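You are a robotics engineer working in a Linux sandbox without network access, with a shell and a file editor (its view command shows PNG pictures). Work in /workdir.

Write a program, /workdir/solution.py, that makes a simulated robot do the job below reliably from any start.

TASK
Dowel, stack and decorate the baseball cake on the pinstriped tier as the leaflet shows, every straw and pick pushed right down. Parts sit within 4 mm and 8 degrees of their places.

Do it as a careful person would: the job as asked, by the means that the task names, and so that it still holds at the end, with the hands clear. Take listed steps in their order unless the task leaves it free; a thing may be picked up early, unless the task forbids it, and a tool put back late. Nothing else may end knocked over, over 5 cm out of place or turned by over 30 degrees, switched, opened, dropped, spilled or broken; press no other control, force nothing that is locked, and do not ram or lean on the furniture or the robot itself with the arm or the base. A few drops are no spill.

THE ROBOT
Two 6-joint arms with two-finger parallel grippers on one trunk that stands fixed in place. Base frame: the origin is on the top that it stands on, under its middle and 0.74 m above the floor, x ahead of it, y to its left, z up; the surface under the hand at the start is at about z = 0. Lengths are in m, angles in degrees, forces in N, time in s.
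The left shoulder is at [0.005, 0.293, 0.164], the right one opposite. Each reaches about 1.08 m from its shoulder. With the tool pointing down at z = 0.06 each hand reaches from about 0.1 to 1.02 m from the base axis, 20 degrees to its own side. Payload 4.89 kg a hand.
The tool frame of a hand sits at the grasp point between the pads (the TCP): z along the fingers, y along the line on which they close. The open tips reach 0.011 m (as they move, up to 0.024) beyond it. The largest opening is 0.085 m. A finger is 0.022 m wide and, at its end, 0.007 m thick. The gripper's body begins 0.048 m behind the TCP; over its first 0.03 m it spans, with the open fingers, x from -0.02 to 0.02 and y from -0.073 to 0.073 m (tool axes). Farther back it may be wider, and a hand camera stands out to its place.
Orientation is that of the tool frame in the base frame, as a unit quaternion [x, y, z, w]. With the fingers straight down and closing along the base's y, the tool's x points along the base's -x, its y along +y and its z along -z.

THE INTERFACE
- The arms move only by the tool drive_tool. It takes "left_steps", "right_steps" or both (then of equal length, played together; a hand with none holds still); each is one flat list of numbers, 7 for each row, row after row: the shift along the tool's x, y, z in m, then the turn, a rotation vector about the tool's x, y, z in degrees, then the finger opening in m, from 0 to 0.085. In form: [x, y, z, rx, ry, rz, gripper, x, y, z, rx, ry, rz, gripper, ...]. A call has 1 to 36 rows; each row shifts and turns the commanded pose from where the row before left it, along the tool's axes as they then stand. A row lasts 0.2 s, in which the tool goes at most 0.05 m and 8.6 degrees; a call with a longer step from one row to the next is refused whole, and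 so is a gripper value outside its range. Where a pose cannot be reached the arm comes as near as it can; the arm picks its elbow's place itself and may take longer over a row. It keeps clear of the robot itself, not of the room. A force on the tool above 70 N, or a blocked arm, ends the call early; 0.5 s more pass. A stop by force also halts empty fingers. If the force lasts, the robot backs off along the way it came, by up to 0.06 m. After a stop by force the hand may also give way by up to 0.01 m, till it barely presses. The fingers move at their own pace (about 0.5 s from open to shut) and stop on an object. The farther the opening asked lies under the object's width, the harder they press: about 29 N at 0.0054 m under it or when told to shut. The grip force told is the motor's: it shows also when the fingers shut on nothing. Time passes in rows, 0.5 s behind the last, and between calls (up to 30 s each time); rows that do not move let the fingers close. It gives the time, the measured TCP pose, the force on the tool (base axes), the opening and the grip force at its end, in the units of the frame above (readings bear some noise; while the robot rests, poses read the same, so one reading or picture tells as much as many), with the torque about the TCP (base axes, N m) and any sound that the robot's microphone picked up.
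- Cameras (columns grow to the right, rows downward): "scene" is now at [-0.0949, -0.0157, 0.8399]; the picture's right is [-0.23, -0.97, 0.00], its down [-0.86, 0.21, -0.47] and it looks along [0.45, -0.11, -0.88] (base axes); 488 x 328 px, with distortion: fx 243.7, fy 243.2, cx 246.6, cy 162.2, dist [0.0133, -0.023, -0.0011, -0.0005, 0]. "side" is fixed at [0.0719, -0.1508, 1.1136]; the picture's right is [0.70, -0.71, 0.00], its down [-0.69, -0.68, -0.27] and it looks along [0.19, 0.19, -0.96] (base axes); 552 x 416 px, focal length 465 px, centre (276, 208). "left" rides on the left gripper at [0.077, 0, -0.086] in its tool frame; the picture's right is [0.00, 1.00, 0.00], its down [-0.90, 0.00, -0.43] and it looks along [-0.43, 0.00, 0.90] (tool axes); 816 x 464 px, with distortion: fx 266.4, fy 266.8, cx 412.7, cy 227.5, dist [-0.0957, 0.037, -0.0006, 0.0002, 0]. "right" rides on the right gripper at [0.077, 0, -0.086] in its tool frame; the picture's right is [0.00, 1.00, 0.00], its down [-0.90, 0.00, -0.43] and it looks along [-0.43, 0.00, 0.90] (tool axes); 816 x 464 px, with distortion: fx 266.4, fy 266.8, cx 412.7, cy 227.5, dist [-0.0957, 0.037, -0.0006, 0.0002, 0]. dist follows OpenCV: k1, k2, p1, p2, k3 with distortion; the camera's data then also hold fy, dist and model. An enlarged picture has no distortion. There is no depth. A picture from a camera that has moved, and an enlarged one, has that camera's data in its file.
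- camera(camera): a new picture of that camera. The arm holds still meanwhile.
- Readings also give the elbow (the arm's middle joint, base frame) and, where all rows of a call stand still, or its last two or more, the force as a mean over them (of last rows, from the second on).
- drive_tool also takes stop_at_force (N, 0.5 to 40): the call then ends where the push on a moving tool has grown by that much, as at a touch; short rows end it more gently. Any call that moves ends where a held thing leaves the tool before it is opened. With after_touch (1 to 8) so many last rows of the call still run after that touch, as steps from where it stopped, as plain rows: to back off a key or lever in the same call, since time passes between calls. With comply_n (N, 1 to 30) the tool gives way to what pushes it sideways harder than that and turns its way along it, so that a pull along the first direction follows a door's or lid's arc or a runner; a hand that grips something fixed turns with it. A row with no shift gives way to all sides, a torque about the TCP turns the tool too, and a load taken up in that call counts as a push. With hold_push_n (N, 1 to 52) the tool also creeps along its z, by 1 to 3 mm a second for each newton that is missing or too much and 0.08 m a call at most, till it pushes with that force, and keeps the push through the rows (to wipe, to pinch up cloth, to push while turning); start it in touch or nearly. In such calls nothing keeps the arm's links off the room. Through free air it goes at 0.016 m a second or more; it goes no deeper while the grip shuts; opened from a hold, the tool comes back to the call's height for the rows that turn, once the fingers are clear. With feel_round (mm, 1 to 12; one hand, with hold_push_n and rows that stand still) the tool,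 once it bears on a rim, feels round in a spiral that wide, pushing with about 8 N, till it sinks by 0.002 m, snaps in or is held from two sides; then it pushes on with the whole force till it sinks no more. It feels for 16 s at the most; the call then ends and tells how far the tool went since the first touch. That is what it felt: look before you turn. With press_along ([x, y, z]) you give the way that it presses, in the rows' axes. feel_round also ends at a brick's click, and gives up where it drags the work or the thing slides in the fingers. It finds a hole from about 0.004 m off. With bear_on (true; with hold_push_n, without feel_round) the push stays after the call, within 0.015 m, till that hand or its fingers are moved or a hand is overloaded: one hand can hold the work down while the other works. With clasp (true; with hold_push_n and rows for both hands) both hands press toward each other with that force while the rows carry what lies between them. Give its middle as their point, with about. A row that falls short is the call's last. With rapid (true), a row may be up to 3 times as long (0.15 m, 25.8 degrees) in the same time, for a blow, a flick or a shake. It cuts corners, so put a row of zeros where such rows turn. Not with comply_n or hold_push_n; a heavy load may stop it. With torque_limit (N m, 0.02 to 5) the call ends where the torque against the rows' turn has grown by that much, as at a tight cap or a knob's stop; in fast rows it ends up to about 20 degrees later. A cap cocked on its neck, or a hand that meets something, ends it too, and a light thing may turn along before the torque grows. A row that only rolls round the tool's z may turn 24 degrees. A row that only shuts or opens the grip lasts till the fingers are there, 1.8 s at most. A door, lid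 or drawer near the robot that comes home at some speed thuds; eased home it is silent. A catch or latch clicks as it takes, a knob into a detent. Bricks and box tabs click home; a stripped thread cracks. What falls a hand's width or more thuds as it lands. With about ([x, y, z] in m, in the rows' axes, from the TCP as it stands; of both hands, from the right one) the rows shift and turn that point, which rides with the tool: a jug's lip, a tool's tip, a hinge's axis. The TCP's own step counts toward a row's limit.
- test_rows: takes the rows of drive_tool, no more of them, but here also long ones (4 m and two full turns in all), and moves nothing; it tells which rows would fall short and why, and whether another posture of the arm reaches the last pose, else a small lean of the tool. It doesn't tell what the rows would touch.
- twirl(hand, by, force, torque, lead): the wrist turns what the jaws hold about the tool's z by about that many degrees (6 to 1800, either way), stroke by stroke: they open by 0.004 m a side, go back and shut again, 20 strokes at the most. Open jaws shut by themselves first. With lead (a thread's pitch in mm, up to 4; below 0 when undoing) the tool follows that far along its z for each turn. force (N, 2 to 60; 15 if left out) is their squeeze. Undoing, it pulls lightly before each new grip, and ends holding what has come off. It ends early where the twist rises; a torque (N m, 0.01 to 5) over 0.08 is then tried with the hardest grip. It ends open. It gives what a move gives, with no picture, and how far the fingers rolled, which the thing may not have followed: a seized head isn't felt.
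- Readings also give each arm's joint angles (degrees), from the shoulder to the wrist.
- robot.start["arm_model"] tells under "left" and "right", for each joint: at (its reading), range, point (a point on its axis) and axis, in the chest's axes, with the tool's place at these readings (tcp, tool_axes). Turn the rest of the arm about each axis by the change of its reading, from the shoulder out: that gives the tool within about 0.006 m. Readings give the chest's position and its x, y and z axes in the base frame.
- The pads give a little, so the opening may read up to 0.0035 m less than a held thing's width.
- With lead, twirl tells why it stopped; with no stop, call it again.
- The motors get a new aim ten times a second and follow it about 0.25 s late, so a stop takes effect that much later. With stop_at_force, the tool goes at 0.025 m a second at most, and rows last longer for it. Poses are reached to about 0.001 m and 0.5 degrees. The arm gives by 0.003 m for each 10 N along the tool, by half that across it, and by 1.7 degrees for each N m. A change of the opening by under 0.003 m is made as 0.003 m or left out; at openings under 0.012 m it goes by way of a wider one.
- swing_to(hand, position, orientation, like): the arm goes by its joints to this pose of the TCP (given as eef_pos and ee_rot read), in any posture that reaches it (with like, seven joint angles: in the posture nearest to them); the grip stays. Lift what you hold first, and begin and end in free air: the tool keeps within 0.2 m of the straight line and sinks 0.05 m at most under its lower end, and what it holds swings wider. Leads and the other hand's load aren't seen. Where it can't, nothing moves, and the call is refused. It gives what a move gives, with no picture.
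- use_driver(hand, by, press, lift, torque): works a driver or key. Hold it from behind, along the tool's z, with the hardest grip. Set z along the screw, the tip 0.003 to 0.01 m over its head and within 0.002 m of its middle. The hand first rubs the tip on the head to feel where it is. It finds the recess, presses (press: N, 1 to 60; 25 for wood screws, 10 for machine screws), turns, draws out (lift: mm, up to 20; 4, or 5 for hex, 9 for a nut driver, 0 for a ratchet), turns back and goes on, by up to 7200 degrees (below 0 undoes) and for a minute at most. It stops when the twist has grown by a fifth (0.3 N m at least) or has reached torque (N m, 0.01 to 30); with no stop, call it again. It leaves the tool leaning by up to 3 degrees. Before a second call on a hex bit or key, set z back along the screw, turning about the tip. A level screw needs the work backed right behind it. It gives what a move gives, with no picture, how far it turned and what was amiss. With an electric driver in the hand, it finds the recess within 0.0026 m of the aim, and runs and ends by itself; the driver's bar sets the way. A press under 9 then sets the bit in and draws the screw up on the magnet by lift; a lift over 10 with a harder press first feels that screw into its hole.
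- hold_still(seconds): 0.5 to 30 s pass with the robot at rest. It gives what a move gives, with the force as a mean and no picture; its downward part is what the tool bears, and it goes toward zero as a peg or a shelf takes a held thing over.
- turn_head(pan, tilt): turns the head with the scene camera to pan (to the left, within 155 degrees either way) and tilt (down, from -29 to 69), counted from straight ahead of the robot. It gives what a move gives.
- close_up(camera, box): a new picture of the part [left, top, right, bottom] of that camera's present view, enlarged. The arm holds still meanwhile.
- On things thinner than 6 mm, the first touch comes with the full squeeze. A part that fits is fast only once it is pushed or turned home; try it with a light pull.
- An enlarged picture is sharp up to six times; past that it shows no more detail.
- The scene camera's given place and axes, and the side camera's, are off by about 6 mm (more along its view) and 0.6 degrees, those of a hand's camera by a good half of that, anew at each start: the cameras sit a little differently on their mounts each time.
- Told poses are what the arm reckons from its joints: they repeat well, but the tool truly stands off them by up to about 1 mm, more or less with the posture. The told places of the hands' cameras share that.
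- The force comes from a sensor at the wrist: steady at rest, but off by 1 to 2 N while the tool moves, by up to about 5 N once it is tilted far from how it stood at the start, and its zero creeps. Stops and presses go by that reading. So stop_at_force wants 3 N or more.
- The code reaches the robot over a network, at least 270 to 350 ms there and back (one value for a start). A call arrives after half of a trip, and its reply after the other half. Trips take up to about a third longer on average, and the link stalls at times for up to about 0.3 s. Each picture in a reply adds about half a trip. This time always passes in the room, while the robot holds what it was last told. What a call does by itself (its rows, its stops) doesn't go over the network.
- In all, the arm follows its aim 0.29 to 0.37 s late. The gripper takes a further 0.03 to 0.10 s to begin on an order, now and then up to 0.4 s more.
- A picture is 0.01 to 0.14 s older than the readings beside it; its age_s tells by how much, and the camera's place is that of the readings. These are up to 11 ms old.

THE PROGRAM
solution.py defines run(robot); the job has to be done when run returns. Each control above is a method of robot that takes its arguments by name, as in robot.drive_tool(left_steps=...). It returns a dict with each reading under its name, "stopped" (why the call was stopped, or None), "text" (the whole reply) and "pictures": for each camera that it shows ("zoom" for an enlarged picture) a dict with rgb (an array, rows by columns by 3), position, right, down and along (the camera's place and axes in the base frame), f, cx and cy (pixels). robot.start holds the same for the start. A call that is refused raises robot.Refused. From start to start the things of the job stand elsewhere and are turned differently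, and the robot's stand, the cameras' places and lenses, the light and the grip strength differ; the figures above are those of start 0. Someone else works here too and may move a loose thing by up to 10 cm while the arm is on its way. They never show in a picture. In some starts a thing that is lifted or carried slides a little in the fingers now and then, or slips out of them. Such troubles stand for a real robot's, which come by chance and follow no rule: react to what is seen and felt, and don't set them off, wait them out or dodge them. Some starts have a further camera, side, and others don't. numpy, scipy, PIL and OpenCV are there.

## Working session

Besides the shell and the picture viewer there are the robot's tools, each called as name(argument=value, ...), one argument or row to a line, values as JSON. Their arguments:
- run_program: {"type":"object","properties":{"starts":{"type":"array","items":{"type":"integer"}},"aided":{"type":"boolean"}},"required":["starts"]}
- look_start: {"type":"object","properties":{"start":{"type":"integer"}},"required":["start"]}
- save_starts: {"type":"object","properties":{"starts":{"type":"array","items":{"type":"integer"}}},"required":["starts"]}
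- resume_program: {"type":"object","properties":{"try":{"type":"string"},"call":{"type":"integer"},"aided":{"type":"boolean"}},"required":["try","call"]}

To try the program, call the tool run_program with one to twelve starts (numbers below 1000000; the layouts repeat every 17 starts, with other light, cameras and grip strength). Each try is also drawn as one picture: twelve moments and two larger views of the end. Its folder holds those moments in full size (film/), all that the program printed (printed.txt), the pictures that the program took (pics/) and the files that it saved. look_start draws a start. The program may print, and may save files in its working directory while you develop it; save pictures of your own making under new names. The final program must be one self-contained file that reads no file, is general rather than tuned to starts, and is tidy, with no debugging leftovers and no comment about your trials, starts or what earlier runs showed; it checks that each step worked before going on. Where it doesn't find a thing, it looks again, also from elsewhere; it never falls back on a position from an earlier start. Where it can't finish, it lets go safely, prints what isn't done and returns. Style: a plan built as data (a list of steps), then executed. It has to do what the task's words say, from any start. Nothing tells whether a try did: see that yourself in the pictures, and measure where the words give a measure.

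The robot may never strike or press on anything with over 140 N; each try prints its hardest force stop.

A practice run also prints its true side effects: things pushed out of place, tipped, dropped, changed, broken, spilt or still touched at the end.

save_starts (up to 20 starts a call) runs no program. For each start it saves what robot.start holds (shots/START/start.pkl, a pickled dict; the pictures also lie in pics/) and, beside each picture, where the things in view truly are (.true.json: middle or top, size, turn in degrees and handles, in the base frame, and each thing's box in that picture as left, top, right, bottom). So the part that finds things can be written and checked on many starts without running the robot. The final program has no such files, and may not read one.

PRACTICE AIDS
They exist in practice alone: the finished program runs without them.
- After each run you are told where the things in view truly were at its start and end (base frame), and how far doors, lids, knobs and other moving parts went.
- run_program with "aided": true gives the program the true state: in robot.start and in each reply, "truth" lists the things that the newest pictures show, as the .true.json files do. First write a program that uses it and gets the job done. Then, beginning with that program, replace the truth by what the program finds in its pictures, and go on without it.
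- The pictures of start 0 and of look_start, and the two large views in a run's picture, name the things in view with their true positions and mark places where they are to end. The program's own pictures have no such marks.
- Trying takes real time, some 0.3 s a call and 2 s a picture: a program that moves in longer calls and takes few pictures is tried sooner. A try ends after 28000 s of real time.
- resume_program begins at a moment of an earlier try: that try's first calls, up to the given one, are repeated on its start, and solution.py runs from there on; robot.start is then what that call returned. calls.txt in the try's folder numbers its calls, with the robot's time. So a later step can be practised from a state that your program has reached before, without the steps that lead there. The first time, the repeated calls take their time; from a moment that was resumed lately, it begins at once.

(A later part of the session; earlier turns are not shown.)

```bash
cd /workdir && cat src/p6_survey.py src/p7_sticks.py
```

```text
# ---------------------------------------------------------------- the survey

LOOK = {'base': (0.27, 0.125), 'grass': (0.22, 0.075), 'ball': (0.2, 0.06), 'rack': (0.3, 0.125)}
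HINT = {'base': 0.7, 'grass': 0.3, 'ball': 0.41, 'rack': 0.5}


def glance(rig):
    """Wide pictures of the bench, for which the hands only rise and tilt."""
    views = [View(rig.lenses[hand.name], hand) for hand in rig.hands]
    moves = {}
    for hand in rig.hands:
        wrist = at_height(hand.position - Arm.TOOL * hand.axes[:, 2], 0.62)
        axes = fingers_down(180, np.clip(100 * (wrist[0] - 0.34), -20, 32))
        joints = hand.arm.solve(wrist + Arm.TOOL * axes[:, 2], axes)[0]
        if np.isfinite(joints).all():
            rows = hand.along([hand.joints, joints])
            moves[hand] = rows + rows[-1:] * 2
    if moves:
        rig.drive(moves)
    for hand in rig.hands:
        view = picture(hand)
        keepv(view, 'glance_' + hand.name)  # dev
        view.grey = hand.grey = view.measure_grey()
        views[rig.hands.index(hand)].grey = hand.grey
        views.append(view)
    return views


def candidates(rig, views, kind):
    """Likely places of a kind of thing in wide pictures, where nothing else is known to stand."""
    found = [match for view in views for match in
             search(view, kind, np.array([0.38, view.origin[1], 0]), (0.3, 0.46), count=3)]
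    taken = [thing for thing in rig.things if thing.kind in TOPS]
    kept = []
    for score, thing in sorted(found, key=lambda match: -match[0]):
        if score > HINT[kind] and all(apart(thing.foot, other.foot) > 0.08 + 0.06 * (other.kind == 'base')
                                      for other in taken + kept):
            kept.append(thing)
    return kept


def add_findings(rig, views):
    """Adds what the pictures show of the things that are not known yet."""
    for kind in ('base', 'grass'):
        if not rig.all(kind):
            rig.things += candidates(rig, views, kind)[:1]
    wanted = [kinds for kinds in RACKS if not rig.all(kinds[0])]
    for rack in candidates(rig, views, 'rack') if wanted else []:
        for kinds in wanted:
            fit, sticks = max((read_rack([view], rack, kinds) for view in views), key=lambda read: read[0])
            if fit > 0.7 and not rig.all(kinds[0]):
                rig.things += [rack, *sticks]
    if not rig.all('ball'):
        rig.things += candidates(rig, views, 'ball')[:1]
    bound_room(rig)


def bound_room(rig):
    """Counts the bench beyond the things of the job as taken."""
    room, points = rig.room, []
    for thing in rig.things:
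        points += [(x + r, y + r) for x, y, r, *_ in thing.posts() if thing.kind != 'ball']
    if points:
        far, left = np.max(points, axis=0)
        room.leaflet_foot, room.neighbour = far + 0.002, left + 0.025
        room.leaflet_end = min(thing.foot[1] for thing in rig.things if thing.kind in TOPS) + 0.08


def missing(rig):
    return [kind for kind in (*TOPS, RACKS[0][0], RACKS[1][0]) if not rig.all(kind)]


def other_viewpoints(rig, around):
    """Wide pictures from one place after another, the nearest first."""
    spots = [np.array([x, y, 0.05]) for x in (0.28, 0.48) for y in np.arange(-0.75, 0.4, 0.22)
             if rig.room.right_wall + 0.1 < y]
    for spot in sorted(spots, key=lambda spot: apart(spot, around)):
        try:
            hand = go_and_look(rig.hands, spot, 0.42, ignore=rig.things)
        except Trouble:
            continue
        yield picture(hand)


def find_wall(rig, views):
    start = min([rig.right.position[1]] + [thing.foot[1] for thing in rig.things]) - 0.03
    gap = first_line(views, edge(np.array([0.2, start, 0]), np.array([0.45, start, 0]), 40),
                     np.array([0.0, -1.0, 0.0]), 0.45)
    rig.room.right_wall = start - (0.06 if gap is None else gap - 0.015)


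def find_leaflet(rig):
    """Moves the limits of the free bench out to the leaflet's foot and its right end."""
    room, base = rig.room, rig.the('base')
    hand = go_and_look(rig.hands, np.array([room.leaflet_foot + 0.03, base.foot[1], 0.03]), 0.4,
                       yaws=np.arange(150.0, 211, 10), ignore=rig.things)
    view = picture(hand)
    keepv(view, 'leaflet')  # dev
    start = np.array([room.leaflet_foot - 0.01, base.foot[1], 0])
    gap = first_line([view], edge(start, start + [0, 0.25, 0], 40), np.array([1.0, 0.0, 0.0]), 0.2)
    if gap is not None:
        room.leaflet_foot = start[0] + gap - 0.003
        start = np.array([start[0] + gap, base.foot[1] - 0.13, 0])
        gap = first_line([view], edge(start, start + [0.035, 0, 0.07], 30), np.array([0.0, 1.0, 0.0]), 0.13)
        room.leaflet_end = start[1] + (gap or 0) - 0.01


def calibrate(hand):
    """Finds how the hand's camera sits, from the base tier's holes as seen from three sides."""
    base, views = hand.rig.the('base'), []
    for yaw, distance, tilts in ((180, 0.33, (0, 10, 20, -10)), (60, 0.22, (20, 10, 30, 0)),
                                 (300, 0.22, (10, 20, 0, 30))):
        go_and_look([hand], base.top, distance, yaw + np.arange(-40.0, 41, 10), tilts)
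        views.append(close_up(hand, base.top, 0.115))
        keepv(views[-1], 'cal_' + hand.name)  # dev
    mount = fit_mount(views, base)
    if mount is None:
        examine([hand], base)
        raise Trouble(f'the {hand.name} camera could not be checked against the base tier')
    hand.mount = mount
    note('mount', hand.name, (mount[:3] * 1000).round(1), np.degrees(mount[3:]).round(2))  # dev


def measure(rig, view, thing, reach):
    """The thing as a picture places it within `reach` of where it was, or None."""
    stacked = any(rider.kind in TOPS for rider in rig.riders(thing))
    score, seen = search(view, thing.kind, thing.foot, reach, stacked)[0]
    note('measure', thing.kind, round(score, 2), ((seen.foot - thing.foot)[:2] * 1000).round())  # dev
    if score < SURE[thing.kind]:
        return None
    seen.yaw = thing.yaw + wrap(seen.yaw - thing.yaw, YAW_SEARCH[thing.kind][0])
    if thing.kind == 'rack':
        return fit_rack(view, seen)
    seen = fit_tier(view, seen, filled=[turn('z', -thing.yaw) @ (rider.foot - thing.foot) for rider in rig.things
                                        if rider.on is thing and (stacked or 'straw' not in rider.kind)])
    if seen and thing.kind == 'ball':
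        seen.yaw = fit_ball_yaw(view, seen)
    return seen


def relocate(rig, thing, hand):
    """Looks for a thing that is not where it was: from here, then from elsewhere."""
    views = itertools.chain([picture(hand)], other_viewpoints(rig, thing.foot))
    stacked = any(rider.kind in TOPS for rider in rig.riders(thing))
    others = [other for other in rig.things if other is not thing and other.on is None]
    for view in itertools.islice(views, 6):
        keepv(view, 'relocate')  # dev
        for score, seen in search(view, thing.kind, thing.foot, 0.2, stacked, count=2):
            if score > HINT[thing.kind] and all(apart(seen.foot, other.foot) > 0.08 for other in others):
                seen.yaw = thing.yaw + wrap(seen.yaw - thing.yaw, YAW_SEARCH[thing.kind][0])
                rig.shift(thing, seen)
                return
    raise Trouble(f'the {thing.kind} cannot be found again')


def examine(hands, thing):
    """Takes a close look at a tier or a rack and notes where it stands; gives the picture."""
    rig, (distance, margin) = hands[0].rig, LOOK[thing.kind]
    for _ in range(3):
        hand = go_and_look(hands, thing.top, distance, ignore=[thing, *rig.riders(thing)])
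        view = close_up(hand, thing.top, margin)
        keepv(view, 'examine_' + thing.kind)  # dev
        seen = measure(rig, view, thing, 0.025)
        if seen:
            rig.shift(thing, seen)
            return view
        relocate(rig, thing, hand)
    raise Trouble(f'the {thing.kind} cannot be made out')


def find_things(rig):
    views = glance(rig)
    add_findings(rig, views)
    find_wall(rig, views[1::2])
    if missing(rig):
        for view in other_viewpoints(rig, rig.right.position):
            add_findings(rig, [view])
            if not missing(rig):
                break
    note('found', *['%s %s %d' % (t.kind, t.foot[:2].round(3), t.yaw) for t in rig.things if t.kind in TOPS])  # dev
    if missing(rig):
        raise Trouble('not found: ' + ', '.join(missing(rig)))


def check_cameras(rig):
    for hand in rig.hands:
        calibrate(hand)


def measure_things(rig):
    for thing in sorted((t for t in rig.things if t.kind in TOPS), key=lambda t: t.foot[1]):
        examine(rig.hands, thing)
    bound_room(rig)
    find_leaflet(rig)
    note('measured', *['%s %s %.1f' % (t.kind, t.foot[:2].round(4), t.yaw) for t in rig.things if t.kind in TOPS], rig.room)  # dev


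# ---------------------------------------------------------------- straws, rod and picks

STICK_OPENING, STICK_PINCH, HOVER = 0.03, 0.005, 0.014
FLAG_PLAY = np.array([0, 4, -4, 8, -8])       # how far a flag may stand askew between the pads
DITHER = [np.zeros(3)] * 2 + ring(0.0014, (0, 180, 90, 270)) + ring(0.0028, range(0, 360, 60))


@dataclass
class Seat:
    """Where a kind of stick belongs: a hole of a tier, and the stick's turn against the tier."""
    kind: str
    tier: str
    hole: np.ndarray
    turn: float = 0.0

    def mouth(self, rig):
        return rig.the(self.tier).point(self.hole, TOPS[self.tier])

    def yaw(self, rig):
        return rig.the(self.tier).yaw + self.turn

    def occupant(self, rig):
        return next((stick for stick in rig.all(self.kind, placed=True)
                     if apart(stick.foot, self.mouth(rig)) < 0.008), None)

    def fill(self, rig, stick):
        stick.foot = self.mouth(rig) - STICKS[self.kind].sink * UP
        stick.on, stick.yaw = rig.the(self.tier), self.yaw(rig)


def stick_job(rig, seat, stick):
    kind, mouth = STICKS[stick.kind], seat.mouth(rig)
    pick = Visit(stick.foot + kind.grip * UP, max(RACK_TOP - kind.racked + 0.015, 0.045), STICK_OPENING,
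                 [stick.top - 0.003 * UP], [stick])
    depth = min(kind.sink, kind.grip - finger_reach(0) - 0.002)
    place = Visit(mouth + (kind.grip - depth) * UP, depth + HOVER, kind.width + 0.012,
                  [mouth + 0.003 * UP], [stick], rig.the(seat.tier))
    if not kind.flat:
        return Job(pick, place)
    turns = seat.yaw(rig) - stick.yaw + np.arange(0, 360, kind.flat)
    if stick.kind == 'star':
        return Job(pick, place, stick.yaw + np.array([0, 180]), turns)
    return Job(pick, place, stick.yaw + 180 + FLAG_PLAY, turns, yaw_costs=abs(FLAG_PLAY) / 2)


def spare_sticks(rig, kind):
    """Those still in their rack, first the ones that are most in the right arm's way."""
    return sorted(rig.all(kind, placed=False), key=lambda stick: rig.right.arm.distance(stick.foot))


def rehearse_stick(rig, seat):
    if seat.occupant(rig):
        return 0.0
    for stick in spare_sticks(rig, seat.kind):
        cost = least_cost(rig, stick_job(rig, seat, stick))
        if np.isfinite(cost):
            seat.fill(rig, stick)
            return cost
    return np.inf


def plan_stick(rig, seat):
    trouble = Trouble(f'no {seat.kind} is left')
    for stick in spare_sticks(rig, seat.kind):
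        try:
            return stick, choose_stance(rig, stick_job(rig, seat, stick))
        except Trouble as error:
            trouble = error
    raise trouble


def take_stick(stance, stick):
    """Draws the stick out of its rack."""
    hand, kind = stance.hand, STICKS[stick.kind]
    hand.opening = STICK_OPENING
    hand.travel(stance.picking[-1])
    view = close_up(hand, [stick.top, stick.top - 0.03 * UP], 0.035)
    seen, score = fit_stick(view, stick)
    keepv(view, 'pre_' + stick.kind, stick=stick.foot, yaw=stick.yaw, kind=stick.kind)  # dev
    note('pre', stick.kind, round(score, 2), round(likeness([view], seen), 2), ((seen.foot - stick.foot)[:2] * 1000).round(1))  # dev
    if score < 0.3 or likeness([view], seen) < 0.3:
        raise Trouble(f'the {stick.kind} is not where it was')
    stick.foot = seen.foot
    spot, above = stick.foot + kind.grip * UP, hand.position[2]
    hand.go(at_height(spot, above - 0.008), stance.pick_axes)
    touched = hand.feel(spot, stance.pick_axes, step=0.005, force=5)
    if not touched:
        hand.grip(kind.width - STICK_PINCH)
    note('grip', touched, hand.width, hand.squeeze)  # dev
    if touched or not hand.gripping or abs(hand.width - kind.width) > 0.004:
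        hand.release(STICK_OPENING)
        hand.go(at_height(hand.position, above))
        raise Trouble(f'the fingers have missed the {stick.kind}')
    hand.take(stick)
    hand.rise(stance.job.pick.rise, step=0.015)


def aim_stick(hand, mouth):
    """Looks at the held stick's end and at the hole; gives the hole as seen, or None."""
    stem, tip = STICKS[hand.held.kind].stem, hand.held_foot
    view = close_up(hand, [tip + 0.025 * UP, mouth], 0.018)
    keepv(view, 'aim_' + hand.held.kind, tip=tip, hole=mouth, kind=hand.held.kind)  # dev
    seen = fit_tip(view, tip, stem)
    if seen is not None:
        hand.note_foot(seen)
    return fit_hole(view, mouth, stem + 0.0003, hand.held_foot, stem)


def enter_hole(hand, axes, mouth):
    """Puts the held stick's end into the hole that is seen near `mouth`; gives where that hole is."""
    mouth = aim_stick(hand, mouth)
    if mouth is None:
        raise Trouble('the hole is not where it was')
    for offset in DITHER:
        if not hand.feel(mouth + 0.006 * UP - axes @ hand.hold, axes, step=0.002):
            aim_stick(hand, mouth)
            for force in (3, 5):
                hand.feel(mouth + offset - 0.008 * UP - axes @ hand.hold, axes, step=0.0007, force=force)
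                note('entry', force, ((hand.held_foot - mouth) * 1000).round(1))  # dev
                if hand.held_foot[2] < mouth[2] - 0.0052:
                    return mouth
                if hand.held_foot[2] > mouth[2] + 0.001:
                    break
        if hand.held_foot[2] > mouth[2] + 0.001:
            hand.note_foot(at_height(hand.held_foot, mouth[2] - 0.001))
        hand.rise(mouth[2] + 0.005 - hand.held_foot[2], step=0.004)
    raise Trouble(f'the {hand.held.kind} does not find its hole')


def push_home(hand, axes, mouth):
    """Pushes a pick down till it bottoms, and a straw as far as the fingers can follow it."""
    kind, level = STICKS[hand.held.kind], mouth - axes @ hand.hold
    limit = kind.grip - finger_reach(0) - 0.002
    easy = limit if limit < kind.sink else kind.sink - 0.009
    hand.feel(level - easy * UP, axes, step=0.003, force=4)
    for force in (4, 5.5):
        if limit > kind.sink or level[2] - hand.position[2] < limit - 0.002:
            hand.feel(level - min(kind.sink + 0.008, limit) * UP, axes, force=force)
        depth = level[2] - hand.position[2]
        note('home', round(depth * 1000, 1), bool(hand.rig.state['stopped']))  # dev
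        if depth > min(kind.sink, limit) - 0.007:
            return
    raise Trouble(f'the {hand.held.kind} does not go down')


def return_stick(stance):
    """Stands the held stick in its rack again."""
    hand, stick, place = stance.hand, stance.hand.held, stance.job.place
    if apart(hand.position, place.spot) < 0.01:
        hand.go(at_height(hand.position, place.spot[2] + place.rise), step=0.008)
    hand.travel(stance.picking[-1])
    slot = min((stick.on.point(slot, RACK_TOP) for slot in SLOTS), key=lambda slot: apart(slot, stick.foot))
    stick.foot = at_height(enter_hole(hand, stance.pick_axes, slot), stick.foot[2])
    hand.feel(stick.foot - stance.pick_axes @ hand.hold, step=0.002, force=4)
    hand.release(STICK_OPENING)
    hand.rise(stance.job.pick.rise)


def insert_stick(stance, mouth):
    """Sets the held stick into a hole and lets go; gives where the hole was seen."""
    hand, axes = stance.hand, stance.place_axes
    hand.travel(stance.placing[-1])
    mouth = enter_hole(hand, axes, mouth)
    push_home(hand, axes, mouth)
    hand.release(STICKS[hand.held.kind].width + 0.012)
    return mouth


def press_straw(hand, straw):
    """Presses a straw flush with the shut finger tips."""
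    above = hand.position
    hand.grip(0.004)
    flush = straw.top + finger_reach(0) * UP
    hand.feel(flush + 0.024 * UP, step=0.004)
    hand.feel(flush + 0.0005 * UP, force=5)
    hand.go(above)


def check_stick(hand, stick):
    """Makes sure by a close picture that the stick stands in its hole, and a straw flush."""
    for _ in range(3):
        view = close_up(hand, [stick.top, stick.top - 0.02 * UP], 0.03)
        keepv(view, 'after_' + stick.kind, stick=stick.foot, yaw=stick.yaw, kind=stick.kind)  # dev
        if 'straw' in stick.kind:
            pride = straw_pride(view, stick)
            note('pride', pride)  # dev
            if pride is None:
                break
            if pride < 0.0025:
                return
            press_straw(hand, stick)
        else:
            seen, score = fit_stick(view, stick)
            note('stands', round(score, 2), round(likeness([view], seen), 2), ((seen.foot - stick.foot)[:2] * 1000).round(1))  # dev
            if score > 0.25 and likeness([view], seen) > 0.2:
                return
            break
    raise Trouble(f'the {stick.kind} is not seen to be home')


def set_stick(rig, seat):
    stick = seat.occupant(rig)
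    if stick:
        hand = go_and_look(rig.hands, stick.top, 0.15, tilts=(20, 30, 10), ignore=rig.things)
        check_stick(hand, stick)
        return
    stick, stance = plan_stick(rig, seat)
    hand = stance.hand
    try:
        take_stick(stance, stick)
        mouth = insert_stick(stance, seat.mouth(rig))
    except Trouble:
        if hand.held and hand.gripping:
            return_stick(stance)
        raise
    seat.fill(rig, stick)
    stick.foot = at_height(mouth, stick.foot[2])
    hand.rise(0.04)
    check_stick(hand, stick)
    note('true', brief(sorted(tr(rig, stick.kind.split()[-1]), key=lambda t: apart(t['centre'], mouth))[:1]), mouth)  # dev
```

```bash
cd /workdir && cat src/p8_grass.py src/p9_ball.py
```

```text
# ---------------------------------------------------------------- the grass tier

CLASP_OPENING, CLASP_PUSH, STAND_OFF = 0.07, 8.0, 0.012
CLASP_LEANS = (22, 26, 30, 38, 46, -12, -22)
CARRY_HEIGHT = 0.218
ROD_DITHER = [np.zeros(3)] + ring(0.0035, range(0, 360, 60)) + ring(0.0065, range(30, 390, 40))


@dataclass(frozen=True)
class Side:
    """How one hand's open fingers lie against the grass tier."""
    azimuth: float
    lean: float         # outward; above 0 with the camera on the inside, else on the outside

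    def pose(self, foot, twist=0.0, stand_off=0.0):
        sine, cosine = np.sin(np.radians(abs(self.lean))), np.cos(np.radians(self.lean))
        reach, azimuth = finger_reach(CLASP_OPENING), self.azimuth + twist
        radius = np.sqrt(GRASS_RADIUS ** 2 - CLASP_OPENING ** 2 / 4) + reach * sine + 0.011 * cosine - 0.004
        height = 0.044 + reach * cosine - 0.011 * sine
        return (foot + (radius + stand_off) * toward(azimuth) + height * UP,
                fingers_down(azimuth + 180 * (self.lean > 0), self.lean))

    def postures(self, arm, stations):
        return arm.solve(*map(np.array, zip(*(self.pose(*station) for station in stations))))


def clasp_stations(start, goal, twist):
    """The tier's way as (foot, twist, stand-off of the hands)."""
    high = [at_height(foot, CARRY_HEIGHT) for foot in (start, goal)]
    return [(start, 0, STAND_OFF), (start, 0, 0), (start + 0.08 * UP, 0, STAND_OFF),
            *((high[0] + share * (high[1] - high[0]), share * twist, 0) for share in np.linspace(0, 1, 5)),
            (goal + 0.05 * UP, twist, STAND_OFF), (goal, twist, 0), (goal, twist, STAND_OFF)]


def crowding(gap):
    """The cost of tight gaps; inf if one is too tight."""
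    cost = ((np.maximum(0.015 - gap, 0) / 0.005) ** 2).sum(-1)
    return np.where((gap < LEAST_GAP + 0.0005).any(-1), np.inf, cost)


def plan_clasp(rig, grass, goal, twist):
    """The best way to carry the tier between both hands, as (cost, sides, twist), or None."""
    stations, options = clasp_stations(grass.foot, goal, twist), []
    for hand, offset in zip(rig.hands, (0, 180)):
        sides = [Side(azimuth + offset, lean) for azimuth in range(0, 360, 6) for lean in CLASP_LEANS]
        joints = np.array([side.postures(hand.arm, stations) for side in sides])
        fluent = np.flatnonzero(abs(np.diff(joints, axis=1)).max((1, 2)) < 60)
        space = hand.space([grass], partner=False)
        gap = space.gaps(joints[fluent].reshape(-1, 6), CLASP_OPENING).reshape(-1, len(stations), LOAD + 1).min(1)
        gap[:, HOUSING] = np.minimum(gap[:, HOUSING], space.shoulder_gap(hand.joints[0], joints[fluent, -1, 0]))
        cost = crowding(gap) + np.maximum(25 - joints[fluent, :, 2].min(1), 0) / 5
        options.append([(c + 3 * (sides[i].lean < 0) + abs(abs(sides[i].lean) - 36) / 20, sides[i], joints[i])
                        for c, i in zip(cost, fluent) if np.isfinite(c)])
    pairs = [(a, b) for a, b in itertools.product(*options)
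             if b[1].azimuth - a[1].azimuth == 180 and max(a[1].lean, b[1].lean) > 0]
    best = None
    for a, b in sorted(pairs, key=lambda pair: pair[0][0] + pair[1][0]):
        if best and best[0] <= a[0] + b[0]:
            break
        bodies = [hand.arm.body(option[2], CLASP_OPENING)[:2] for hand, option in zip(rig.hands, (a, b))]
        gap = gap_between(*bodies[0], *bodies[1]).min()
        cost = a[0] + b[0] + (max(0.03 - gap, 0) / 0.01) ** 2
        if gap > 0.008 and (best is None or cost < best[0]):
            best = (cost, (a[1], b[1]), twist)
    return best


def best_clasp(rig):
    """The cost, the hands' sides and the turn for stacking the grass tier."""
    grass, base = rig.the('grass'), rig.the('base')
    least = wrap(base.yaw - grass.yaw, 120)
    plans = [plan_clasp(rig, grass, base.top, twist)
             for twist in (least, least - 120 * np.sign(least)) if abs(twist) < 95]
    return min(filter(None, plans), key=lambda plan: plan[0] + abs(plan[2]) / 20, default=(np.inf, None, 0))


def rehearse_grass(rig):
    grass, base = rig.the('grass'), rig.the('base')
    cost = 0.0 if grass.placed else best_clasp(rig)[0]
    grass.foot, grass.yaw, grass.on = base.top, base.yaw, base
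    return cost


class Clasp:
    """Both hands, with the grass tier between their open fingers."""

    def __init__(self, rig, sides):
        self.rig, self.sides, self.grass = rig, dict(zip(rig.hands, sides)), rig.the('grass')
        self.eye = min(rig.hands, key=lambda hand: abs(self.sides[hand].lean - 28))

    middle = property(lambda self: (self.rig.left.position + self.rig.right.position) / 2)
    force = property(lambda self: self.rig.left.force + self.rig.right.force)

    def poses(self, rise, stand_off):
        return {hand: side.pose(self.grass.foot + rise * UP, 0, stand_off) for hand, side in self.sides.items()}

    def move(self, poses, step, **options):
        """Takes each hand straight to its pose."""
        for _ in range(4):
            way = max(np.linalg.norm(position - hand.position) for hand, (position, _) in poses.items())
            shares = np.r_[eased(np.array([0, way / step + 1e-6])), 1, 1]
            stopped = self.rig.drive({hand: hand.between(*pose, shares) for hand, pose in poses.items()},
                                     **options)
            self.eye.check(stopped)
            if not stopped:
                return

    def sight(self):
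        """Notes where the tier stands, by a picture from between the fingers."""
        view = close_up(self.eye, self.grass.top, 0.07)
        keepv(view, 'clasp')  # dev
        seen = fit_tier(view, self.grass, 0.007)
        if seen is None:
            raise Trouble('the grass tier is not where it was')
        note('grass', ((seen.foot - self.grass.foot) * 1000).round(1), round(seen.yaw - self.grass.yaw, 1))  # dev
        self.grass.foot = seen.foot

    def reach(self):
        """Brings the hands beside the tier."""
        above = {hand: hand.arm.solve(*pose)[0] for hand, pose in self.poses(0.08, STAND_OFF).items()}
        first, second = sorted(above, key=lambda hand: -hand.arm.distance(self.grass.foot))
        for hand in above:
            hand.opening = CLASP_OPENING
        second.make_way(np.linspace(first.joints, above[first], 8))
        first.travel(above[first])
        if second.way_to(above[second])[1] < -0.005:
            first.make_way(densely(second.way_to(above[second], partner=False)[0] or [above[second]] * 2)[::-3])
            second.travel(above[second])
            first.travel(above[first], shoo=False)
        else:
            second.travel(above[second], shoo=False)
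        self.sight()
        try:
            self.move(self.poses(0, STAND_OFF), 0.004, stop_at_force=5)
            self.sight()
        except Trouble:
            self.withdraw()
            raise

    def withdraw(self):
        self.move({hand: (at_height(hand.position, self.grass.top[2] + 0.08), hand.axes) for hand in self.sides}, 0.02)

    def close(self):
        self.move(self.poses(0, 0.002), 0.002)
        for _ in range(3):
            self.carry(self.grass.foot, rest=12)
            across = unit(self.rig.left.position - self.rig.right.position)
            if (self.rig.left.force - self.rig.right.force) @ across / 2 > 0.7 * CLASP_PUSH:
                return
        raise Trouble('the hands find nothing between them')

    def open(self):
        self.move({hand: (hand.position + STAND_OFF * unit(at_height(hand.position - self.middle, 0)), hand.axes)
                   for hand in self.sides}, 0.004)
        self.withdraw()

    def carry(self, foot, yaw=None, step=0.012, rest=0):
        """Takes the tier straight to this place and yaw, with both hands pressing on it."""
        rig, grass = self.rig, self.grass
        for _ in range(6):
            shift, twist = foot - grass.foot, 0.0 if yaw is None else yaw - grass.yaw
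            shares = eased(np.array([0, max(np.linalg.norm(shift) / step, abs(twist) / 3, 1e-6)]))
            parts, steps = np.r_[np.diff(shares, prepend=0), np.zeros(rest)], {}
            for hand in rig.hands:
                axes, rows = hand.axes, []
                for part in parts[:36]:
                    rows += [*(axes.T @ shift * part), *(axes.T @ UP * twist * part), CLASP_OPENING]
                    axes = turn('z', twist * part) @ axes
                steps[f'{hand.name}_steps'] = np.round(rows, 6).tolist()
            about = rig.right.axes.T @ (grass.foot + 0.04 * UP - rig.right.position)
            before, axes = self.middle, self.eye.axes
            stopped = rig.call('drive_tool', **steps, about=about.tolist(), clasp=True,
                               hold_push_n=CLASP_PUSH)['stopped']
            turned = heading((self.eye.axes @ axes.T)[:, 0])
            grass.foot = self.middle + turn('z', turned) @ (grass.foot - before)
            grass.yaw += turned
            note('carry', stopped or '', grass.foot, rig.left.force, rig.right.force)  # dev
            self.eye.check(stopped)
            if not stopped and len(parts) <= 36:
                break
        if np.linalg.norm(foot - grass.foot) > 0.006:
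            raise Trouble('the hands fall short with the grass tier')

    def lift(self, height, step=0.012):
        self.carry(at_height(self.grass.foot, height), step=step)

    def lower(self, height, step):
        """Goes down in steps, giving way sideways, till something takes the weight; tells whether it did."""
        free, aim = self.force, self.grass.foot.copy()
        while aim[2] > height + 1e-4:
            push = self.force - free
            if np.hypot(*push[:2]) > 2:
                aim += 0.0007 * unit(at_height(push, 0))
            aim[2] = max(aim[2] - step, height)
            self.carry(aim, step=0.004)
            if (self.force - free)[2] > 3.5:
                return True
        return False

    def centre_hole(self):
        """Where the camera sees the held tier's middle hole."""
        view = close_up(self.eye, self.grass.top, 0.07)
        keepv(view, 'held_grass')  # dev
        edges = Edges(view, self.grass.top, 0.0003)
        shift, score = edges.slide(hole_outline(self.grass.top, ROD_HOLE), 0.008, 0.0004)
        note('centre', round(score, 2), (shift * 1000).round(1), brief(tr(self.rig, 'grass')))  # dev
        if score < 0.3:
            raise Trouble('the grass tier is not between the hands')
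        return self.grass.foot + shift

    def thread(self, rod):
        """Lowers the tier over the rod, till the rod shows above it."""
        miss = at_height(self.centre_hole() - self.grass.foot, 0)
        for offset in ROD_DITHER:
            self.carry(rod.top + offset - miss / 2 + 0.009 * UP, step=0.003)
            if not self.lower(rod.top[2] - 0.008, 0.0017):
                break
            self.lift(rod.top[2] + 0.009, step=0.003)
        else:
            raise Trouble('the grass tier does not find the rod')
        self.lower(BASE_TOP + 0.012, 0.008)
        seen = replace(rod, foot=at_height(self.grass.foot, rod.foot[2]))
        view = close_up(self.eye, [rod.top, self.grass.top], 0.03)
        keepv(view, 'threaded')  # dev
        note('threaded', round(fit_stick(view, seen)[1], 2), likeness([view], seen))  # dev
        if self.grass.top[2] > rod.top[2] - 0.01 or fit_stick(view, seen)[1] < 0.2:
            raise Trouble('the rod does not come through the grass tier')

    def land(self, height):
        self.lift(height + 0.009, step=0.004)
        self.lower(height - 0.004, 0.0013)
        self.grass.foot = at_height(self.grass.foot, height)
        self.open()


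def stack_grass(rig):
    grass, base, rod = rig.the('grass'), rig.the('base'), rig.the('rod')
    if not grass.placed:
        examine(rig.hands, grass)
        _, sides, twist = best_clasp(rig)
        if sides is None:
            raise Trouble('the hands cannot both get at the grass tier')
        note(sides, twist)  # dev
        clasp = Clasp(rig, sides)
        clasp.reach()
        start = replace(grass)
        try:
            clasp.close()
            clasp.lift(0.015, step=0.004)
            clasp.centre_hole()
            clasp.lift(CARRY_HEIGHT)
            clasp.carry(at_height(rod.foot, CARRY_HEIGHT), start.yaw + twist)
            clasp.thread(rod)
        except Trouble:
            if apart(grass.foot, start.foot) > 0.01:
                clasp.lift(CARRY_HEIGHT, step=0.006)
                clasp.carry(at_height(start.foot, CARRY_HEIGHT), start.yaw)
            clasp.land(0.0)
            raise
        clasp.land(BASE_TOP)
        grass.on = base
    examine(rig.hands, grass)
    note('stacked', (grass.foot - base.foot)[:2] * 1000, wrap(grass.yaw - base.yaw, 120), brief(tr(rig, 'grass', 'pinstr')))  # dev
    if apart(grass.foot, base.foot) > 0.006 or abs(wrap(grass.yaw - base.yaw, 120)) > 7:
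        raise Trouble('the grass tier does not sit right')


# ---------------------------------------------------------------- the ball

BALL_OPENING, BALL_PINCH, BALL_SQUEEZE = 0.085, 0.0765, 9.0
BALL_GRIP, BALL_LOOK = 0.024, 0.07      # from the ball's middle back to the TCP


def ball_job(rig):
    ball, grass, rod = rig.the('ball'), rig.the('grass'), rig.the('rod')
    pick = Visit(ball.foot + BALL_MIDDLE * UP, CARRY_HEIGHT, BALL_OPENING, [ball.top], [ball], back=BALL_GRIP)
    place = Visit(at_height(rod.foot, grass.top[2] + BALL_MIDDLE), CARRY_HEIGHT - grass.top[2], BALL_OPENING,
                  [], [ball], back=BALL_GRIP)
    return Job(pick, place, turns=[rig.the('base').yaw - ball.yaw], tilts=(0, 6, -6, 11, -11), tilt_axis='x')


def rehearse_ball(rig):
    ball, grass = rig.the('ball'), rig.the('grass')
    cost = 0.0 if ball.placed else least_cost(rig, ball_job(rig))
    ball.foot, ball.yaw, ball.on = grass.top, rig.the('base').yaw, grass
    return cost


def behind(top, axes, distance):
    """The TCP's place at this distance from the middle of a ball with this top."""
    return top + (BALL_MIDDLE - BALL_TOP) * UP - distance * axes[:, 2]


def sight_rod(stance):
    """Where the rod's top is, as seen from the pose from which the hand will also see the ball's top."""
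    hand, axes, rod = stance.hand, stance.place_axes, stance.hand.rig.the('rod')
    hand.travel(stance.placing[-1])
    try:
        hand.go(behind(rod.top, axes, BALL_LOOK), axes, step=0.005, stop_at_force=5)
        view = close_up(hand, [rod.top, rod.top - 0.03 * UP], 0.025)
    finally:
        hand.rise(0.04)
    seen, score = fit_stick(view, rod)
    keepv(view, 'rod_top')  # dev
    note('rod', round(score, 2), ((seen.foot - rod.foot) * 1000).round(1))  # dev
    if score < 0.2:
        raise Trouble('the rod is not where it was')
    return seen.top


def sight_ball(hand, ball):
    view = close_up(hand, ball.top, 0.03)
    keepv(view, 'pre_ball')  # dev
    seen = fit_tier(view, ball, 0.006)
    if seen is None:
        raise Trouble('the ball is not where it was')
    note('ball', ((seen.foot - ball.foot) * 1000).round(1))  # dev
    ball.foot = seen.foot


def pinch_ball(hand, axes, ball):
    """Centres the ball between the fingers, works them well down its sides and shuts them gently."""
    hand.feel(behind(ball.top, axes, BALL_GRIP - 0.006), axes)
    hand.go(hand.position - 0.001 * axes[:, 2])
    hand.grip(BALL_PINCH + 0.0025)
    hand.grip(BALL_OPENING)
    across = at_height(axes[:, 1], 0)
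    ball.foot = ball.foot + across * ((hand.position - ball.foot - BALL_MIDDLE * UP) @ axes[:, 1]) / (across @ across)
    hand.feel(behind(ball.top, axes, BALL_GRIP - 0.01), axes, force=9)
    hand.grip(BALL_PINCH)
    note('pinch', (axes.T @ (hand.position - ball.foot - BALL_MIDDLE * UP) * 1000).round(1), hand.width, hand.squeeze)  # dev
    if hand.squeeze < BALL_SQUEEZE:
        hand.grip(BALL_PINCH - 0.003)
        note('pinch', hand.width, hand.squeeze)  # dev
    if not hand.gripping:
        raise Trouble('the fingers have missed the ball')


def take_ball(stance):
    """Takes the ball, which is wider than the fingers open, above its widest part and lifts it straight up."""
    hand, axes, ball = stance.hand, stance.pick_axes, stance.hand.rig.the('ball')
    hand.travel(stance.picking[1])
    try:
        sight_ball(hand, ball)
        hand.go(behind(ball.top, axes, BALL_LOOK), axes, step=0.005, stop_at_force=4)
        sight_ball(hand, ball)
        hand.go(behind(ball.top, axes, BALL_GRIP + 0.012), axes, step=0.003, stop_at_force=4)
        pinch_ball(hand, axes, ball)
        hand.take(ball)
        hand.rise(0.03, step=0.004)
        hand.rise(CARRY_HEIGHT - 0.03, step=0.012)
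    except Trouble:
        if not (hand.held and hand.gripping):
            hand.release(BALL_OPENING)
            hand.go(at_height(hand.position, max(hand.position[2], 0.16)))
        raise


def thread_ball(hand, axes, rod_top, seat):
    """Lowers the held ball over the rod till it sits at the height `seat`."""
    for offset in ROD_DITHER:
        level = rod_top + offset - axes @ hand.hold
        touched = (hand.feel(level + 0.008 * UP, axes, step=0.003)
                   or hand.feel(level - 0.008 * UP, axes, step=0.0008))
        note('thread', touched, ((hand.position - level) * 1000).round(1), hand.squeeze)  # dev
        if not touched:
            hand.feel(level + (seat - rod_top[2] - 0.004) * UP, axes, force=4)
            note('seat', hand.held_foot, hand.squeeze, hand.force)  # dev
            if hand.held_foot[2] < seat + 0.012:
                return
        hand.go(level + 0.014 * UP, step=0.004)
    raise Trouble('the ball does not find the rod')


def leave_ball(hand):
    hand.release(BALL_OPENING)
    hand.go(hand.position - 0.07 * hand.axes[:, 2], step=0.012)


def return_ball(stance):
    """Sets the held ball down where it stood."""
    hand, spot = stance.hand, stance.job.pick.tcp(stance.pick_axes)
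    if apart(hand.position, spot) > 0.015:
        hand.go(at_height(hand.position, spot[2] + CARRY_HEIGHT), step=0.008)
        hand.travel(stance.picking[-1], pace=0.4)
    hand.go(at_height(hand.position, spot[2] + 0.015), step=0.012)
    hand.feel(at_height(hand.position, spot[2] - 0.005))
    leave_ball(hand)


def stack_ball(rig):
    ball, grass, base = rig.the('ball'), rig.the('grass'), rig.the('base')
    if not ball.placed:
        examine(rig.hands, ball)
        stance = choose_stance(rig, ball_job(rig))
        hand = stance.hand
        hand.opening = BALL_OPENING
        rod_top = sight_rod(stance)
        try:
            take_ball(stance)
            hand.travel(stance.placing[-1], pace=0.4)
            thread_ball(hand, stance.place_axes, rod_top, grass.top[2])
        except Trouble:
            if hand.held and hand.gripping:
                return_ball(stance)
            raise
        ball.foot, ball.yaw, ball.on = at_height(hand.held_foot, grass.top[2]), base.yaw, grass
        leave_ball(hand)
    examine(rig.hands, ball)
    note('stacked', (ball.foot - base.foot)[:2] * 1000, wrap(ball.yaw - base.yaw), brief(tr(rig, 'baseball', 'pinstr')))  # dev
    if apart(ball.foot, base.foot) > 0.006 or abs(wrap(ball.yaw - base.yaw)) > 7:
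        raise Trouble('the ball does not sit right')
```

```bash
cd /workdir && cat src/p9m_room.py src/p9z_plan.py src/dev.py e22.py dv.py t_v.py; cat sim.py
```

```text
# ---------------------------------------------------------------- making room

BOARD_RADIUS, PUSH_RADIUS, PUSH_OPENING = 0.123, 0.131, 0.03
TOO_TIGHT = 16


def rehearse(rig, steps, spot):
    """The costs of as many of the steps in a row as the arms could do with the cake at this spot."""
    base, saved = rig.the('base'), [replace(thing) for thing in rig.things]
    rig.shift(base, replace(base, foot=spot))
    costs = list(itertools.takewhile(lambda cost: cost < TOO_TIGHT,
                                     (step.rehearse(rig, *step.arguments) for step in steps)))
    for thing, was in zip(rig.things, saved):
        vars(thing).update(vars(was))
    return costs


def way_is_free(rig, spot):
    """Whether the cake's board can slide straight to this spot."""
    base, room = rig.the('base'), rig.room
    posts = [p for thing in rig.things if thing not in (base, *rig.riders(base)) for p in thing.posts()]
    way = np.linspace(base.foot, spot, 12) + 0.005 * UP
    gaps = np.minimum.reduce([gap_to_posts(way, posts + MAST + [hand.arm.column() for hand in rig.hands]),
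                              room.leaflet_foot - way[:, 0], way[:, 1] - room.right_wall,
                              room.neighbour - way[:, 1]]) - BOARD_RADIUS
    return gaps.min() > min(0.008, gaps[0] - 0.001)


def push_job(rig, spot):
    """The fingers stand behind the board, leaning away from the cake."""
    base = rig.the('base')
    behind_board = -(PUSH_RADIUS + 0.014) * unit(spot - base.foot)
    return Job(Visit(base.foot + behind_board + 0.042 * UP, 0.16, PUSH_OPENING, []),
               Visit(spot + behind_board + 0.042 * UP, 0.16, PUSH_OPENING, [], [base, *rig.riders(base)]),
               [heading(behind_board)], [0], tilts=(-6,))


def slide_cake(rig, spot):
    base = rig.the('base')
    way, stance = unit(spot - base.foot), choose_stance(rig, push_job(rig, spot))
    hand, axes, start = stance.hand, stance.pick_axes, stance.job.pick.spot
    hand.opening = PUSH_OPENING
    hand.travel(stance.picking[-1])
    try:
        hand.go(start, axes, step=0.008, stop_at_force=6)
        if not hand.feel(at_height(start, 0.015), axes, force=4) or hand.position[2] > 0.028:
            raise Trouble('the fingers do not get down beside the board')
        height = hand.position[2] + 0.002
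        hand.go(at_height(start, height), axes)
        hand.go(at_height(spot - PUSH_RADIUS * way, height), axes, step=0.003, stop_at_force=18)
    finally:
        pushed = max((hand.position - base.foot) @ way + PUSH_RADIUS, 0)
        note('pushed', pushed, hand.force, height if 'height' in dir() else 0)  # dev
        rig.shift(base, replace(base, foot=base.foot + pushed * way))
        hand.go(hand.position - 0.014 * way * (pushed > 0) + 0.005 * UP, step=0.005)
        hand.rise(stance.job.place.rise)
    examine(rig.hands, base)


def make_room(rig, steps):
    """If the cake stands too near a shoulder for the next step, slides it to where most steps can be done."""
    foot = rig.the('base').foot
    if rehearse(rig, steps[:1], foot):
        return
    ticks = np.arange(-0.165, 0.17, 0.015)
    spots = [foot + [x, y, 0] for x in ticks for y in ticks if 0.02 < np.hypot(x, y) < 0.17]
    merits = [(sum(TOO_TIGHT + 4 - cost for cost in rehearse(rig, steps, spot)) - 200 * apart(spot, foot), spot)
              for spot in spots if way_is_free(rig, spot) and least_cost(rig, push_job(rig, spot)) < TOO_TIGHT]
    merit, spot = max(merits, key=lambda pair: pair[0], default=(-np.inf, foot))
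    note('room', len(merits), merit, spot - foot)  # dev
    if merit > -200 * apart(spot, foot):
        slide_cake(rig, spot)


# ---------------------------------------------------------------- the plan

@dataclass
class Step:
    name: str
    perform: callable
    rehearse: callable = None
    arguments: tuple = ()
    concerns: tuple = ()        # what is looked at anew before another attempt
    attempts: int = 4


def stick_steps(kind, tier, holes, turn=0.0):
    return [Step(f'{kind} {number}' if len(holes) > 1 else kind, set_stick, rehearse_stick,
                 (Seat(kind, tier, hole, turn),), (kind, 'base', tier))
            for number, hole in enumerate(holes, 1)]


PLAN = [
    Step('finding the parts', find_things, attempts=2),
    Step('checking the cameras', check_cameras),
    Step('measuring the parts', measure_things),
    *stick_steps('long straw', 'base', STRAW_HOLES),
    *stick_steps('rod', 'base', [np.zeros(3)]),
    Step('grass tier', stack_grass, rehearse_grass, concerns=('base',)),
    *stick_steps('short straw', 'grass', GRASS_HOLES),
    Step('ball', stack_ball, rehearse_ball, concerns=('base',), attempts=8),
    *stick_steps('candle', 'base', CANDLE_HOLES),
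    *stick_steps('red pennant', 'base', PENNANT_HOLES[:1], -90),
    *stick_steps('yellow pennant', 'base', PENNANT_HOLES[1:], 90),
    *stick_steps('star', 'ball', [np.zeros(3)], 90),
]


def let_go(rig):
    """Sets down whatever a hand still holds, on what lies under it."""
    for hand in rig.hands:
        if hand.held and hand.gripping:
            hand.feel(at_height(hand.position, 0.03), step=0.002)
        if hand.held:
            hand.release(min(hand.width + 0.02, 0.085))
            hand.rise(0.05)


def review(rig, kinds):
    """Looks anew at these tiers, and at the racks of these sticks."""
    for kind in dict.fromkeys(kinds):
        things = rig.all(kind) if kind in TOPS else [stick.on for stick in rig.all(kind, placed=False)]
        for thing in things[:1]:
            try:
                examine(rig.hands, thing)
            except Trouble as trouble:
                print(trouble)


def clear_hands(rig):
    """Lets go, and takes any hand that is near the cake up and away."""
    let_go(rig)
    for hand, base in itertools.product(rig.hands, rig.all('base')):
        hand.keep_clear(base.foot + np.outer((0.05, 0.15, 0.25), UP), np.full(3, 0.14))


def achieve(rig, steps):
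    """Tries the first of the steps till it has worked; tells whether it has."""
    step = steps[0]
    for attempt in range(step.attempts):
        note('==', step.name)  # dev
        try:
            if attempt:
                let_go(rig)
                review(rig, step.concerns)
            if step.rehearse:
                make_room(rig, steps)
            step.perform(rig, *step.arguments)
            save_world(rig, 'w_' + step.name.replace(' ', '_'))  # dev
            return True
        except Trouble as trouble:
            print(f'{step.name}: {trouble}')
            note('TROUBLE', trouble)  # dev
    return False


def run(robot):
    rig = Rig(robot)
    DEV['rig'] = rig  # dev
    left_to_do = list(PLAN)
    left_to_do = DEV.get('resume', lambda rig, steps: steps)(rig, left_to_do)  # dev
    while left_to_do and achieve(rig, left_to_do):
        left_to_do.pop(0)
    try:
        clear_hands(rig)
    except Trouble as trouble:
        print(f'clearing the hands: {trouble}')
    print('not done: ' + ', '.join(step.name for step in left_to_do) if left_to_do else 'done')


import pickle, time
np.set_printoptions(precision=4, suppress=True, linewidth=170, legacy='1.25')
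DEV = dict(n=0, rig=None, log=None)
def note(*a):
    if DEV['log'] is None: DEV['log'] = open('log.txt', 'w')
    print('%4.0f' % (DEV['rig'].state['time_s'] if DEV['rig'] else 0), *a, file=DEV['log'], flush=True)
def tr(rig, *names):
    t = rig.state.get('truth') or []
    t = t['things'] if isinstance(t, dict) else t
    return [x for x in t if any(n in x['name'] for n in names)]
def brief(ts): return ' '.join('%s%s y%s t%s z%s' % (t['name'][:4], t['centre'], t['yaw'], t['tilt'], t['foot_top_z']) for t in ts)
def keepv(view, name, **more):
    d = {k: x for k, x in view.__dict__.items() if k not in ('tones', '_logs')}; d['rgb'] = cv2.imencode('.png', view.rgb[:, :, ::-1])[1]
    DEV['n'] += 1
    pickle.dump(dict(view=d, truth=DEV['rig'] and DEV['rig'].state.get('truth'), **more), open('%03d_%s.pkl' % (DEV['n'], name.replace(' ', '_')), 'wb'))
def save_world(rig, name):
    ts = rig.things
    pickle.dump(dict(things=[(t.kind, t.foot, t.yaw, ts.index(t.on) if t.on else None) for t in ts], room=astuple(rig.room), lenses={k: dict(p, rgb=np.array(p['rgb'].shape)) for k, p in rig.lenses.items() if k in ('left', 'right')},
                     hands=[(h.mount, h.grey, h.opening) for h in rig.hands], time=rig.state['time_s']), open(name + '.world', 'wb'))
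def load_world(rig, w):
    rig.things = [Thing(k, np.array(f), y) for k, f, y, _ in w['things']]
    for t, x in zip(rig.things, w['things']): t.on = None if x[3] is None else rig.things[x[3]]
    rig.room = Room(*w['room']); rig.lenses = {k: dict(p, rgb=np.zeros(p['rgb'], np.uint8) if p['rgb'].ndim == 1 else p['rgb']) for k, p in w['lenses'].items()}
    for h, x in zip(rig.hands, w['hands']): h.mount, h.grey, h.opening = x
def run(robot):
    robot.start.setdefault('pictures', {})
    rig = DEV['rig'] = Rig(robot); load_world(rig, pickle.loads(WORLD))
    grass, base = rig.the('grass'), rig.the('base')
    examine(rig.hands, grass); _, sides, twist = best_clasp(rig); note(sides, twist)
    c = Clasp(rig, sides); c.reach(); c.close(); c.lift(0.015, step=0.004); y0, f0 = grass.yaw, grass.foot.copy()
    def st(tag):
        close_up(c.eye, grass.top, 0.07); t = tr(rig, 'grass')[0]; L, R = rig.left, rig.right; d = L.position - R.position
        M = turn('z', heading(d)).T
        note('>>', tag, 'dist %.1f az %.1f dz %.1f' % (np.hypot(*d[:2]) * 1000, heading(d), d[2] * 1000), 'yawL %.1f yawR %.1f' % (heading(L.axes[:, 0]), heading(R.axes[:, 0])), 'FL', (M @ L.force).round(1), 'FR', (M @ R.force).round(1),
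             'rel', (M @ (np.array(t['centre']) - c.middle) * 1000).round(1), t['yaw'], t['tilt'])
    st('lifted')
    for k in range(1, 4): c.carry(f0, y0 + 14 * k); st('turn')
    c.carry(f0, y0); st('back at once')
    c.carry(f0, y0 + 42); st('42 at once')
    c.carry(f0, y0); st('back at once')
    c.lift(0.06); st('up')
    c.carry(at_height(f0 + [0, -0.04, 0], 0.06), y0 + 20); st('shift+turn')
    c.carry(at_height(f0, 0.06), y0); st('back')
    c.lift(CARRY_HEIGHT); st('high'); a = grass.foot.copy(); b = at_height(base.foot, CARRY_HEIGHT)
    for k in range(1, 6): c.carry(a + (b - a) * k / 5, y0 + twist * k / 5); st('traverse')
    c.carry(a, y0); st('back at once')
    c.carry(b, y0 + twist); st('there at once')
import os,pickle,cv2,numpy as np,glob
G={}
def load_src():
    src=''.join(open(f).read() for f in sorted(glob.glob('/workdir/src/p[0-9]*.py')))
    import types,sys
    m=types.ModuleType('sol'); sys.modules['sol']=m; open('/tmp/sol_all.py','w').write(src); exec(compile(src,'/tmp/sol_all.py','exec'),m.__dict__); return m
S=load_src(); S.note=S.keepv=lambda *a,**k:None
np.set_printoptions(precision=4,suppress=True,linewidth=170)
def lv(path):
    d=pickle.load(open(path,'rb')); v=S.View.__new__(S.View); v.__dict__.update(d['view']); v.rgb=np.ascontiguousarray(cv2.imdecode(v.rgb,1)[:,:,::-1]); v.extra={k:x for k,x in d.items() if k!='view'}
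    if getattr(v,'grey',None) is None:
        v.grey=v.measure_grey()
        if 'first_' not in path:
            h='left' if 'left.pkl' in path else 'right' if 'right.pkl' in path else None
            h=h or ('left' if 'straw' in path or 'rod' in path else 'right')
            f=lv(os.path.dirname(path)+'/first_%s.pkl'%h); v.grey=f.grey
    return v
def bgr(v): return np.ascontiguousarray(v.rgb[:,:,::-1])
from tile import tile
import sim,os
def tw(s):
    w=sim.world(s%17,S.__dict__); return w
def of(w,k): return [t for t in w if t.kind==k]
FIRST=[d for d in sorted(glob.glob('runs/018_start*')+glob.glob('runs/020_start*'))]
D20=sorted(glob.glob('runs/020_start*'))
def sn(d): return int(d.split('start')[-1])
def mount_of(d):
    f=d+'/mount.pkl'
    if not os.path.exists(f):
        fs=sorted(glob.glob(d+'/cal*.pkl')); h=fs[0].split('_')[-1][:-4]
        pickle.dump((h,S.fit_mount([lv(x) for x in fs+[d+'/first_%s.pkl'%h]],of(tw(sn(d)),'base')[0])),open(f,'wb'))
    return pickle.load(open(f,'rb'))
from dv import *
import sys
ims=[]
for pat in sys.argv[2:]:
    for f in sorted(glob.glob(pat)):
        v=lv(f); im=bgr(v); cv2.putText(im,f.split('start')[-1][:-4],(5,22),0,0.8,(0,0,255),2); ims.append(im)
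c=int(sys.argv[1]); tile(ims,cols=c,size=(1632//c,928//c))
"""kinematic stand-in for the robot, and a world built from the truth files"""
import pickle,json,glob,numpy as np
from scipy.spatial.transform import Rotation as _R
np.set_printoptions(precision=3,suppress=True,linewidth=170)
class Fake:
    class Refused(Exception): pass
    def __init__(s,start,Arm):
        s.start=start; s.st={k:v for k,v in start.items() if k!='pictures'}; s.arms={h:Arm(h) for h in('left','right')}; s.rows=0; s.calls=0
    def drive_tool(s,**k):
        s.calls+=1; n=0
        for h in('left','right'):
            if h+'_steps' not in k: continue
            r=np.array(k[h+'_steps']).reshape(-1,7); assert len(r)<=36; n=len(r)
            p=np.array(s.st[h+'_eef_pos']); R=_R.from_quat(s.st[h+'_ee_rot']).as_matrix()
            for x in r:
                assert np.linalg.norm(x[:3])<=0.05 and np.linalg.norm(x[3:6])<=8.6,x
                p=p+R@x[:3]; R=R@_R.from_rotvec(x[3:6],degrees=True).as_matrix()
            a=s.arms[h]; lo,hi=a.LOW,a.HIGH; a.LOW=lo-4; a.HIGH=hi+4; q=a.solve(p,R)[0]; a.LOW,a.HIGH=lo,hi
            if not np.isfinite(q).all(): print('   !! unreachable',h,p); q=np.delete(s.st[h+'_joint angles'],2)
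            s.st[h+'_eef_pos']=p; s.st[h+'_ee_rot']=_R.from_matrix(R).as_quat(); s.st[h+'_joint angles']=np.insert(q,2,0); s.st[h+'_grip_width']=r[-1,6]
        s.rows+=n; s.st['stopped']=None
        return dict(s.st)
def truth(s):
    th={}
    for f in glob.glob(f'/workdir/shots/{s}/pics/*.true.json'):
        for t in json.load(open(f))['things']: th[(t['name'],tuple(t['centre']))]=t
    return list(th.values())
def world(s,G):
    Thing,turn,SLOTS,STICKS=G['Thing'],G['turn'],G['SLOTS'],G['STICKS']
    th=truth(s); get=lambda n:[t for t in th if t['name']==n]; out=[]
    for n,k in(('pinstriped tier','base'),('grass tier','grass'),('baseball tier','ball')):
        t=get(n)[0]; out.append(Thing(k,np.array([*t['centre'][:2],0.]),t['yaw']-90))
    P=np.array([t['centre'] for n in('long dowel straw','short dowel straw','centre rod') for t in get(n)]); c=P.mean(0); c[2]=0
    r1=Thing('rack',c,get('centre rod')[0]['yaw'])
    C=get('bat candle'); y=C[0]['yaw']
    if len(C)==5: c=np.mean([t['centre'] for t in C],0)-turn('z',y)@np.mean([SLOTS[i] for i in(0,1,2,3,6)],0)
    else: c=np.array(C[0]['centre'])-turn('z',y)@SLOTS[6]
    c[2]=0; r2=Thing('rack',c,y)
    for r,ks in((r1,['long straw']+['short straw']*3+['long straw']*3+['rod']),(r2,['candle']*4+['yellow pennant','star','candle','red pennant'])):
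        out.append(r)
        for k,sl in zip(ks,SLOTS): out.append(Thing(k,r.point(sl,STICKS[k].racked),r.yaw+(180 if k in('yellow pennant','star') else 0)))
    return out
```

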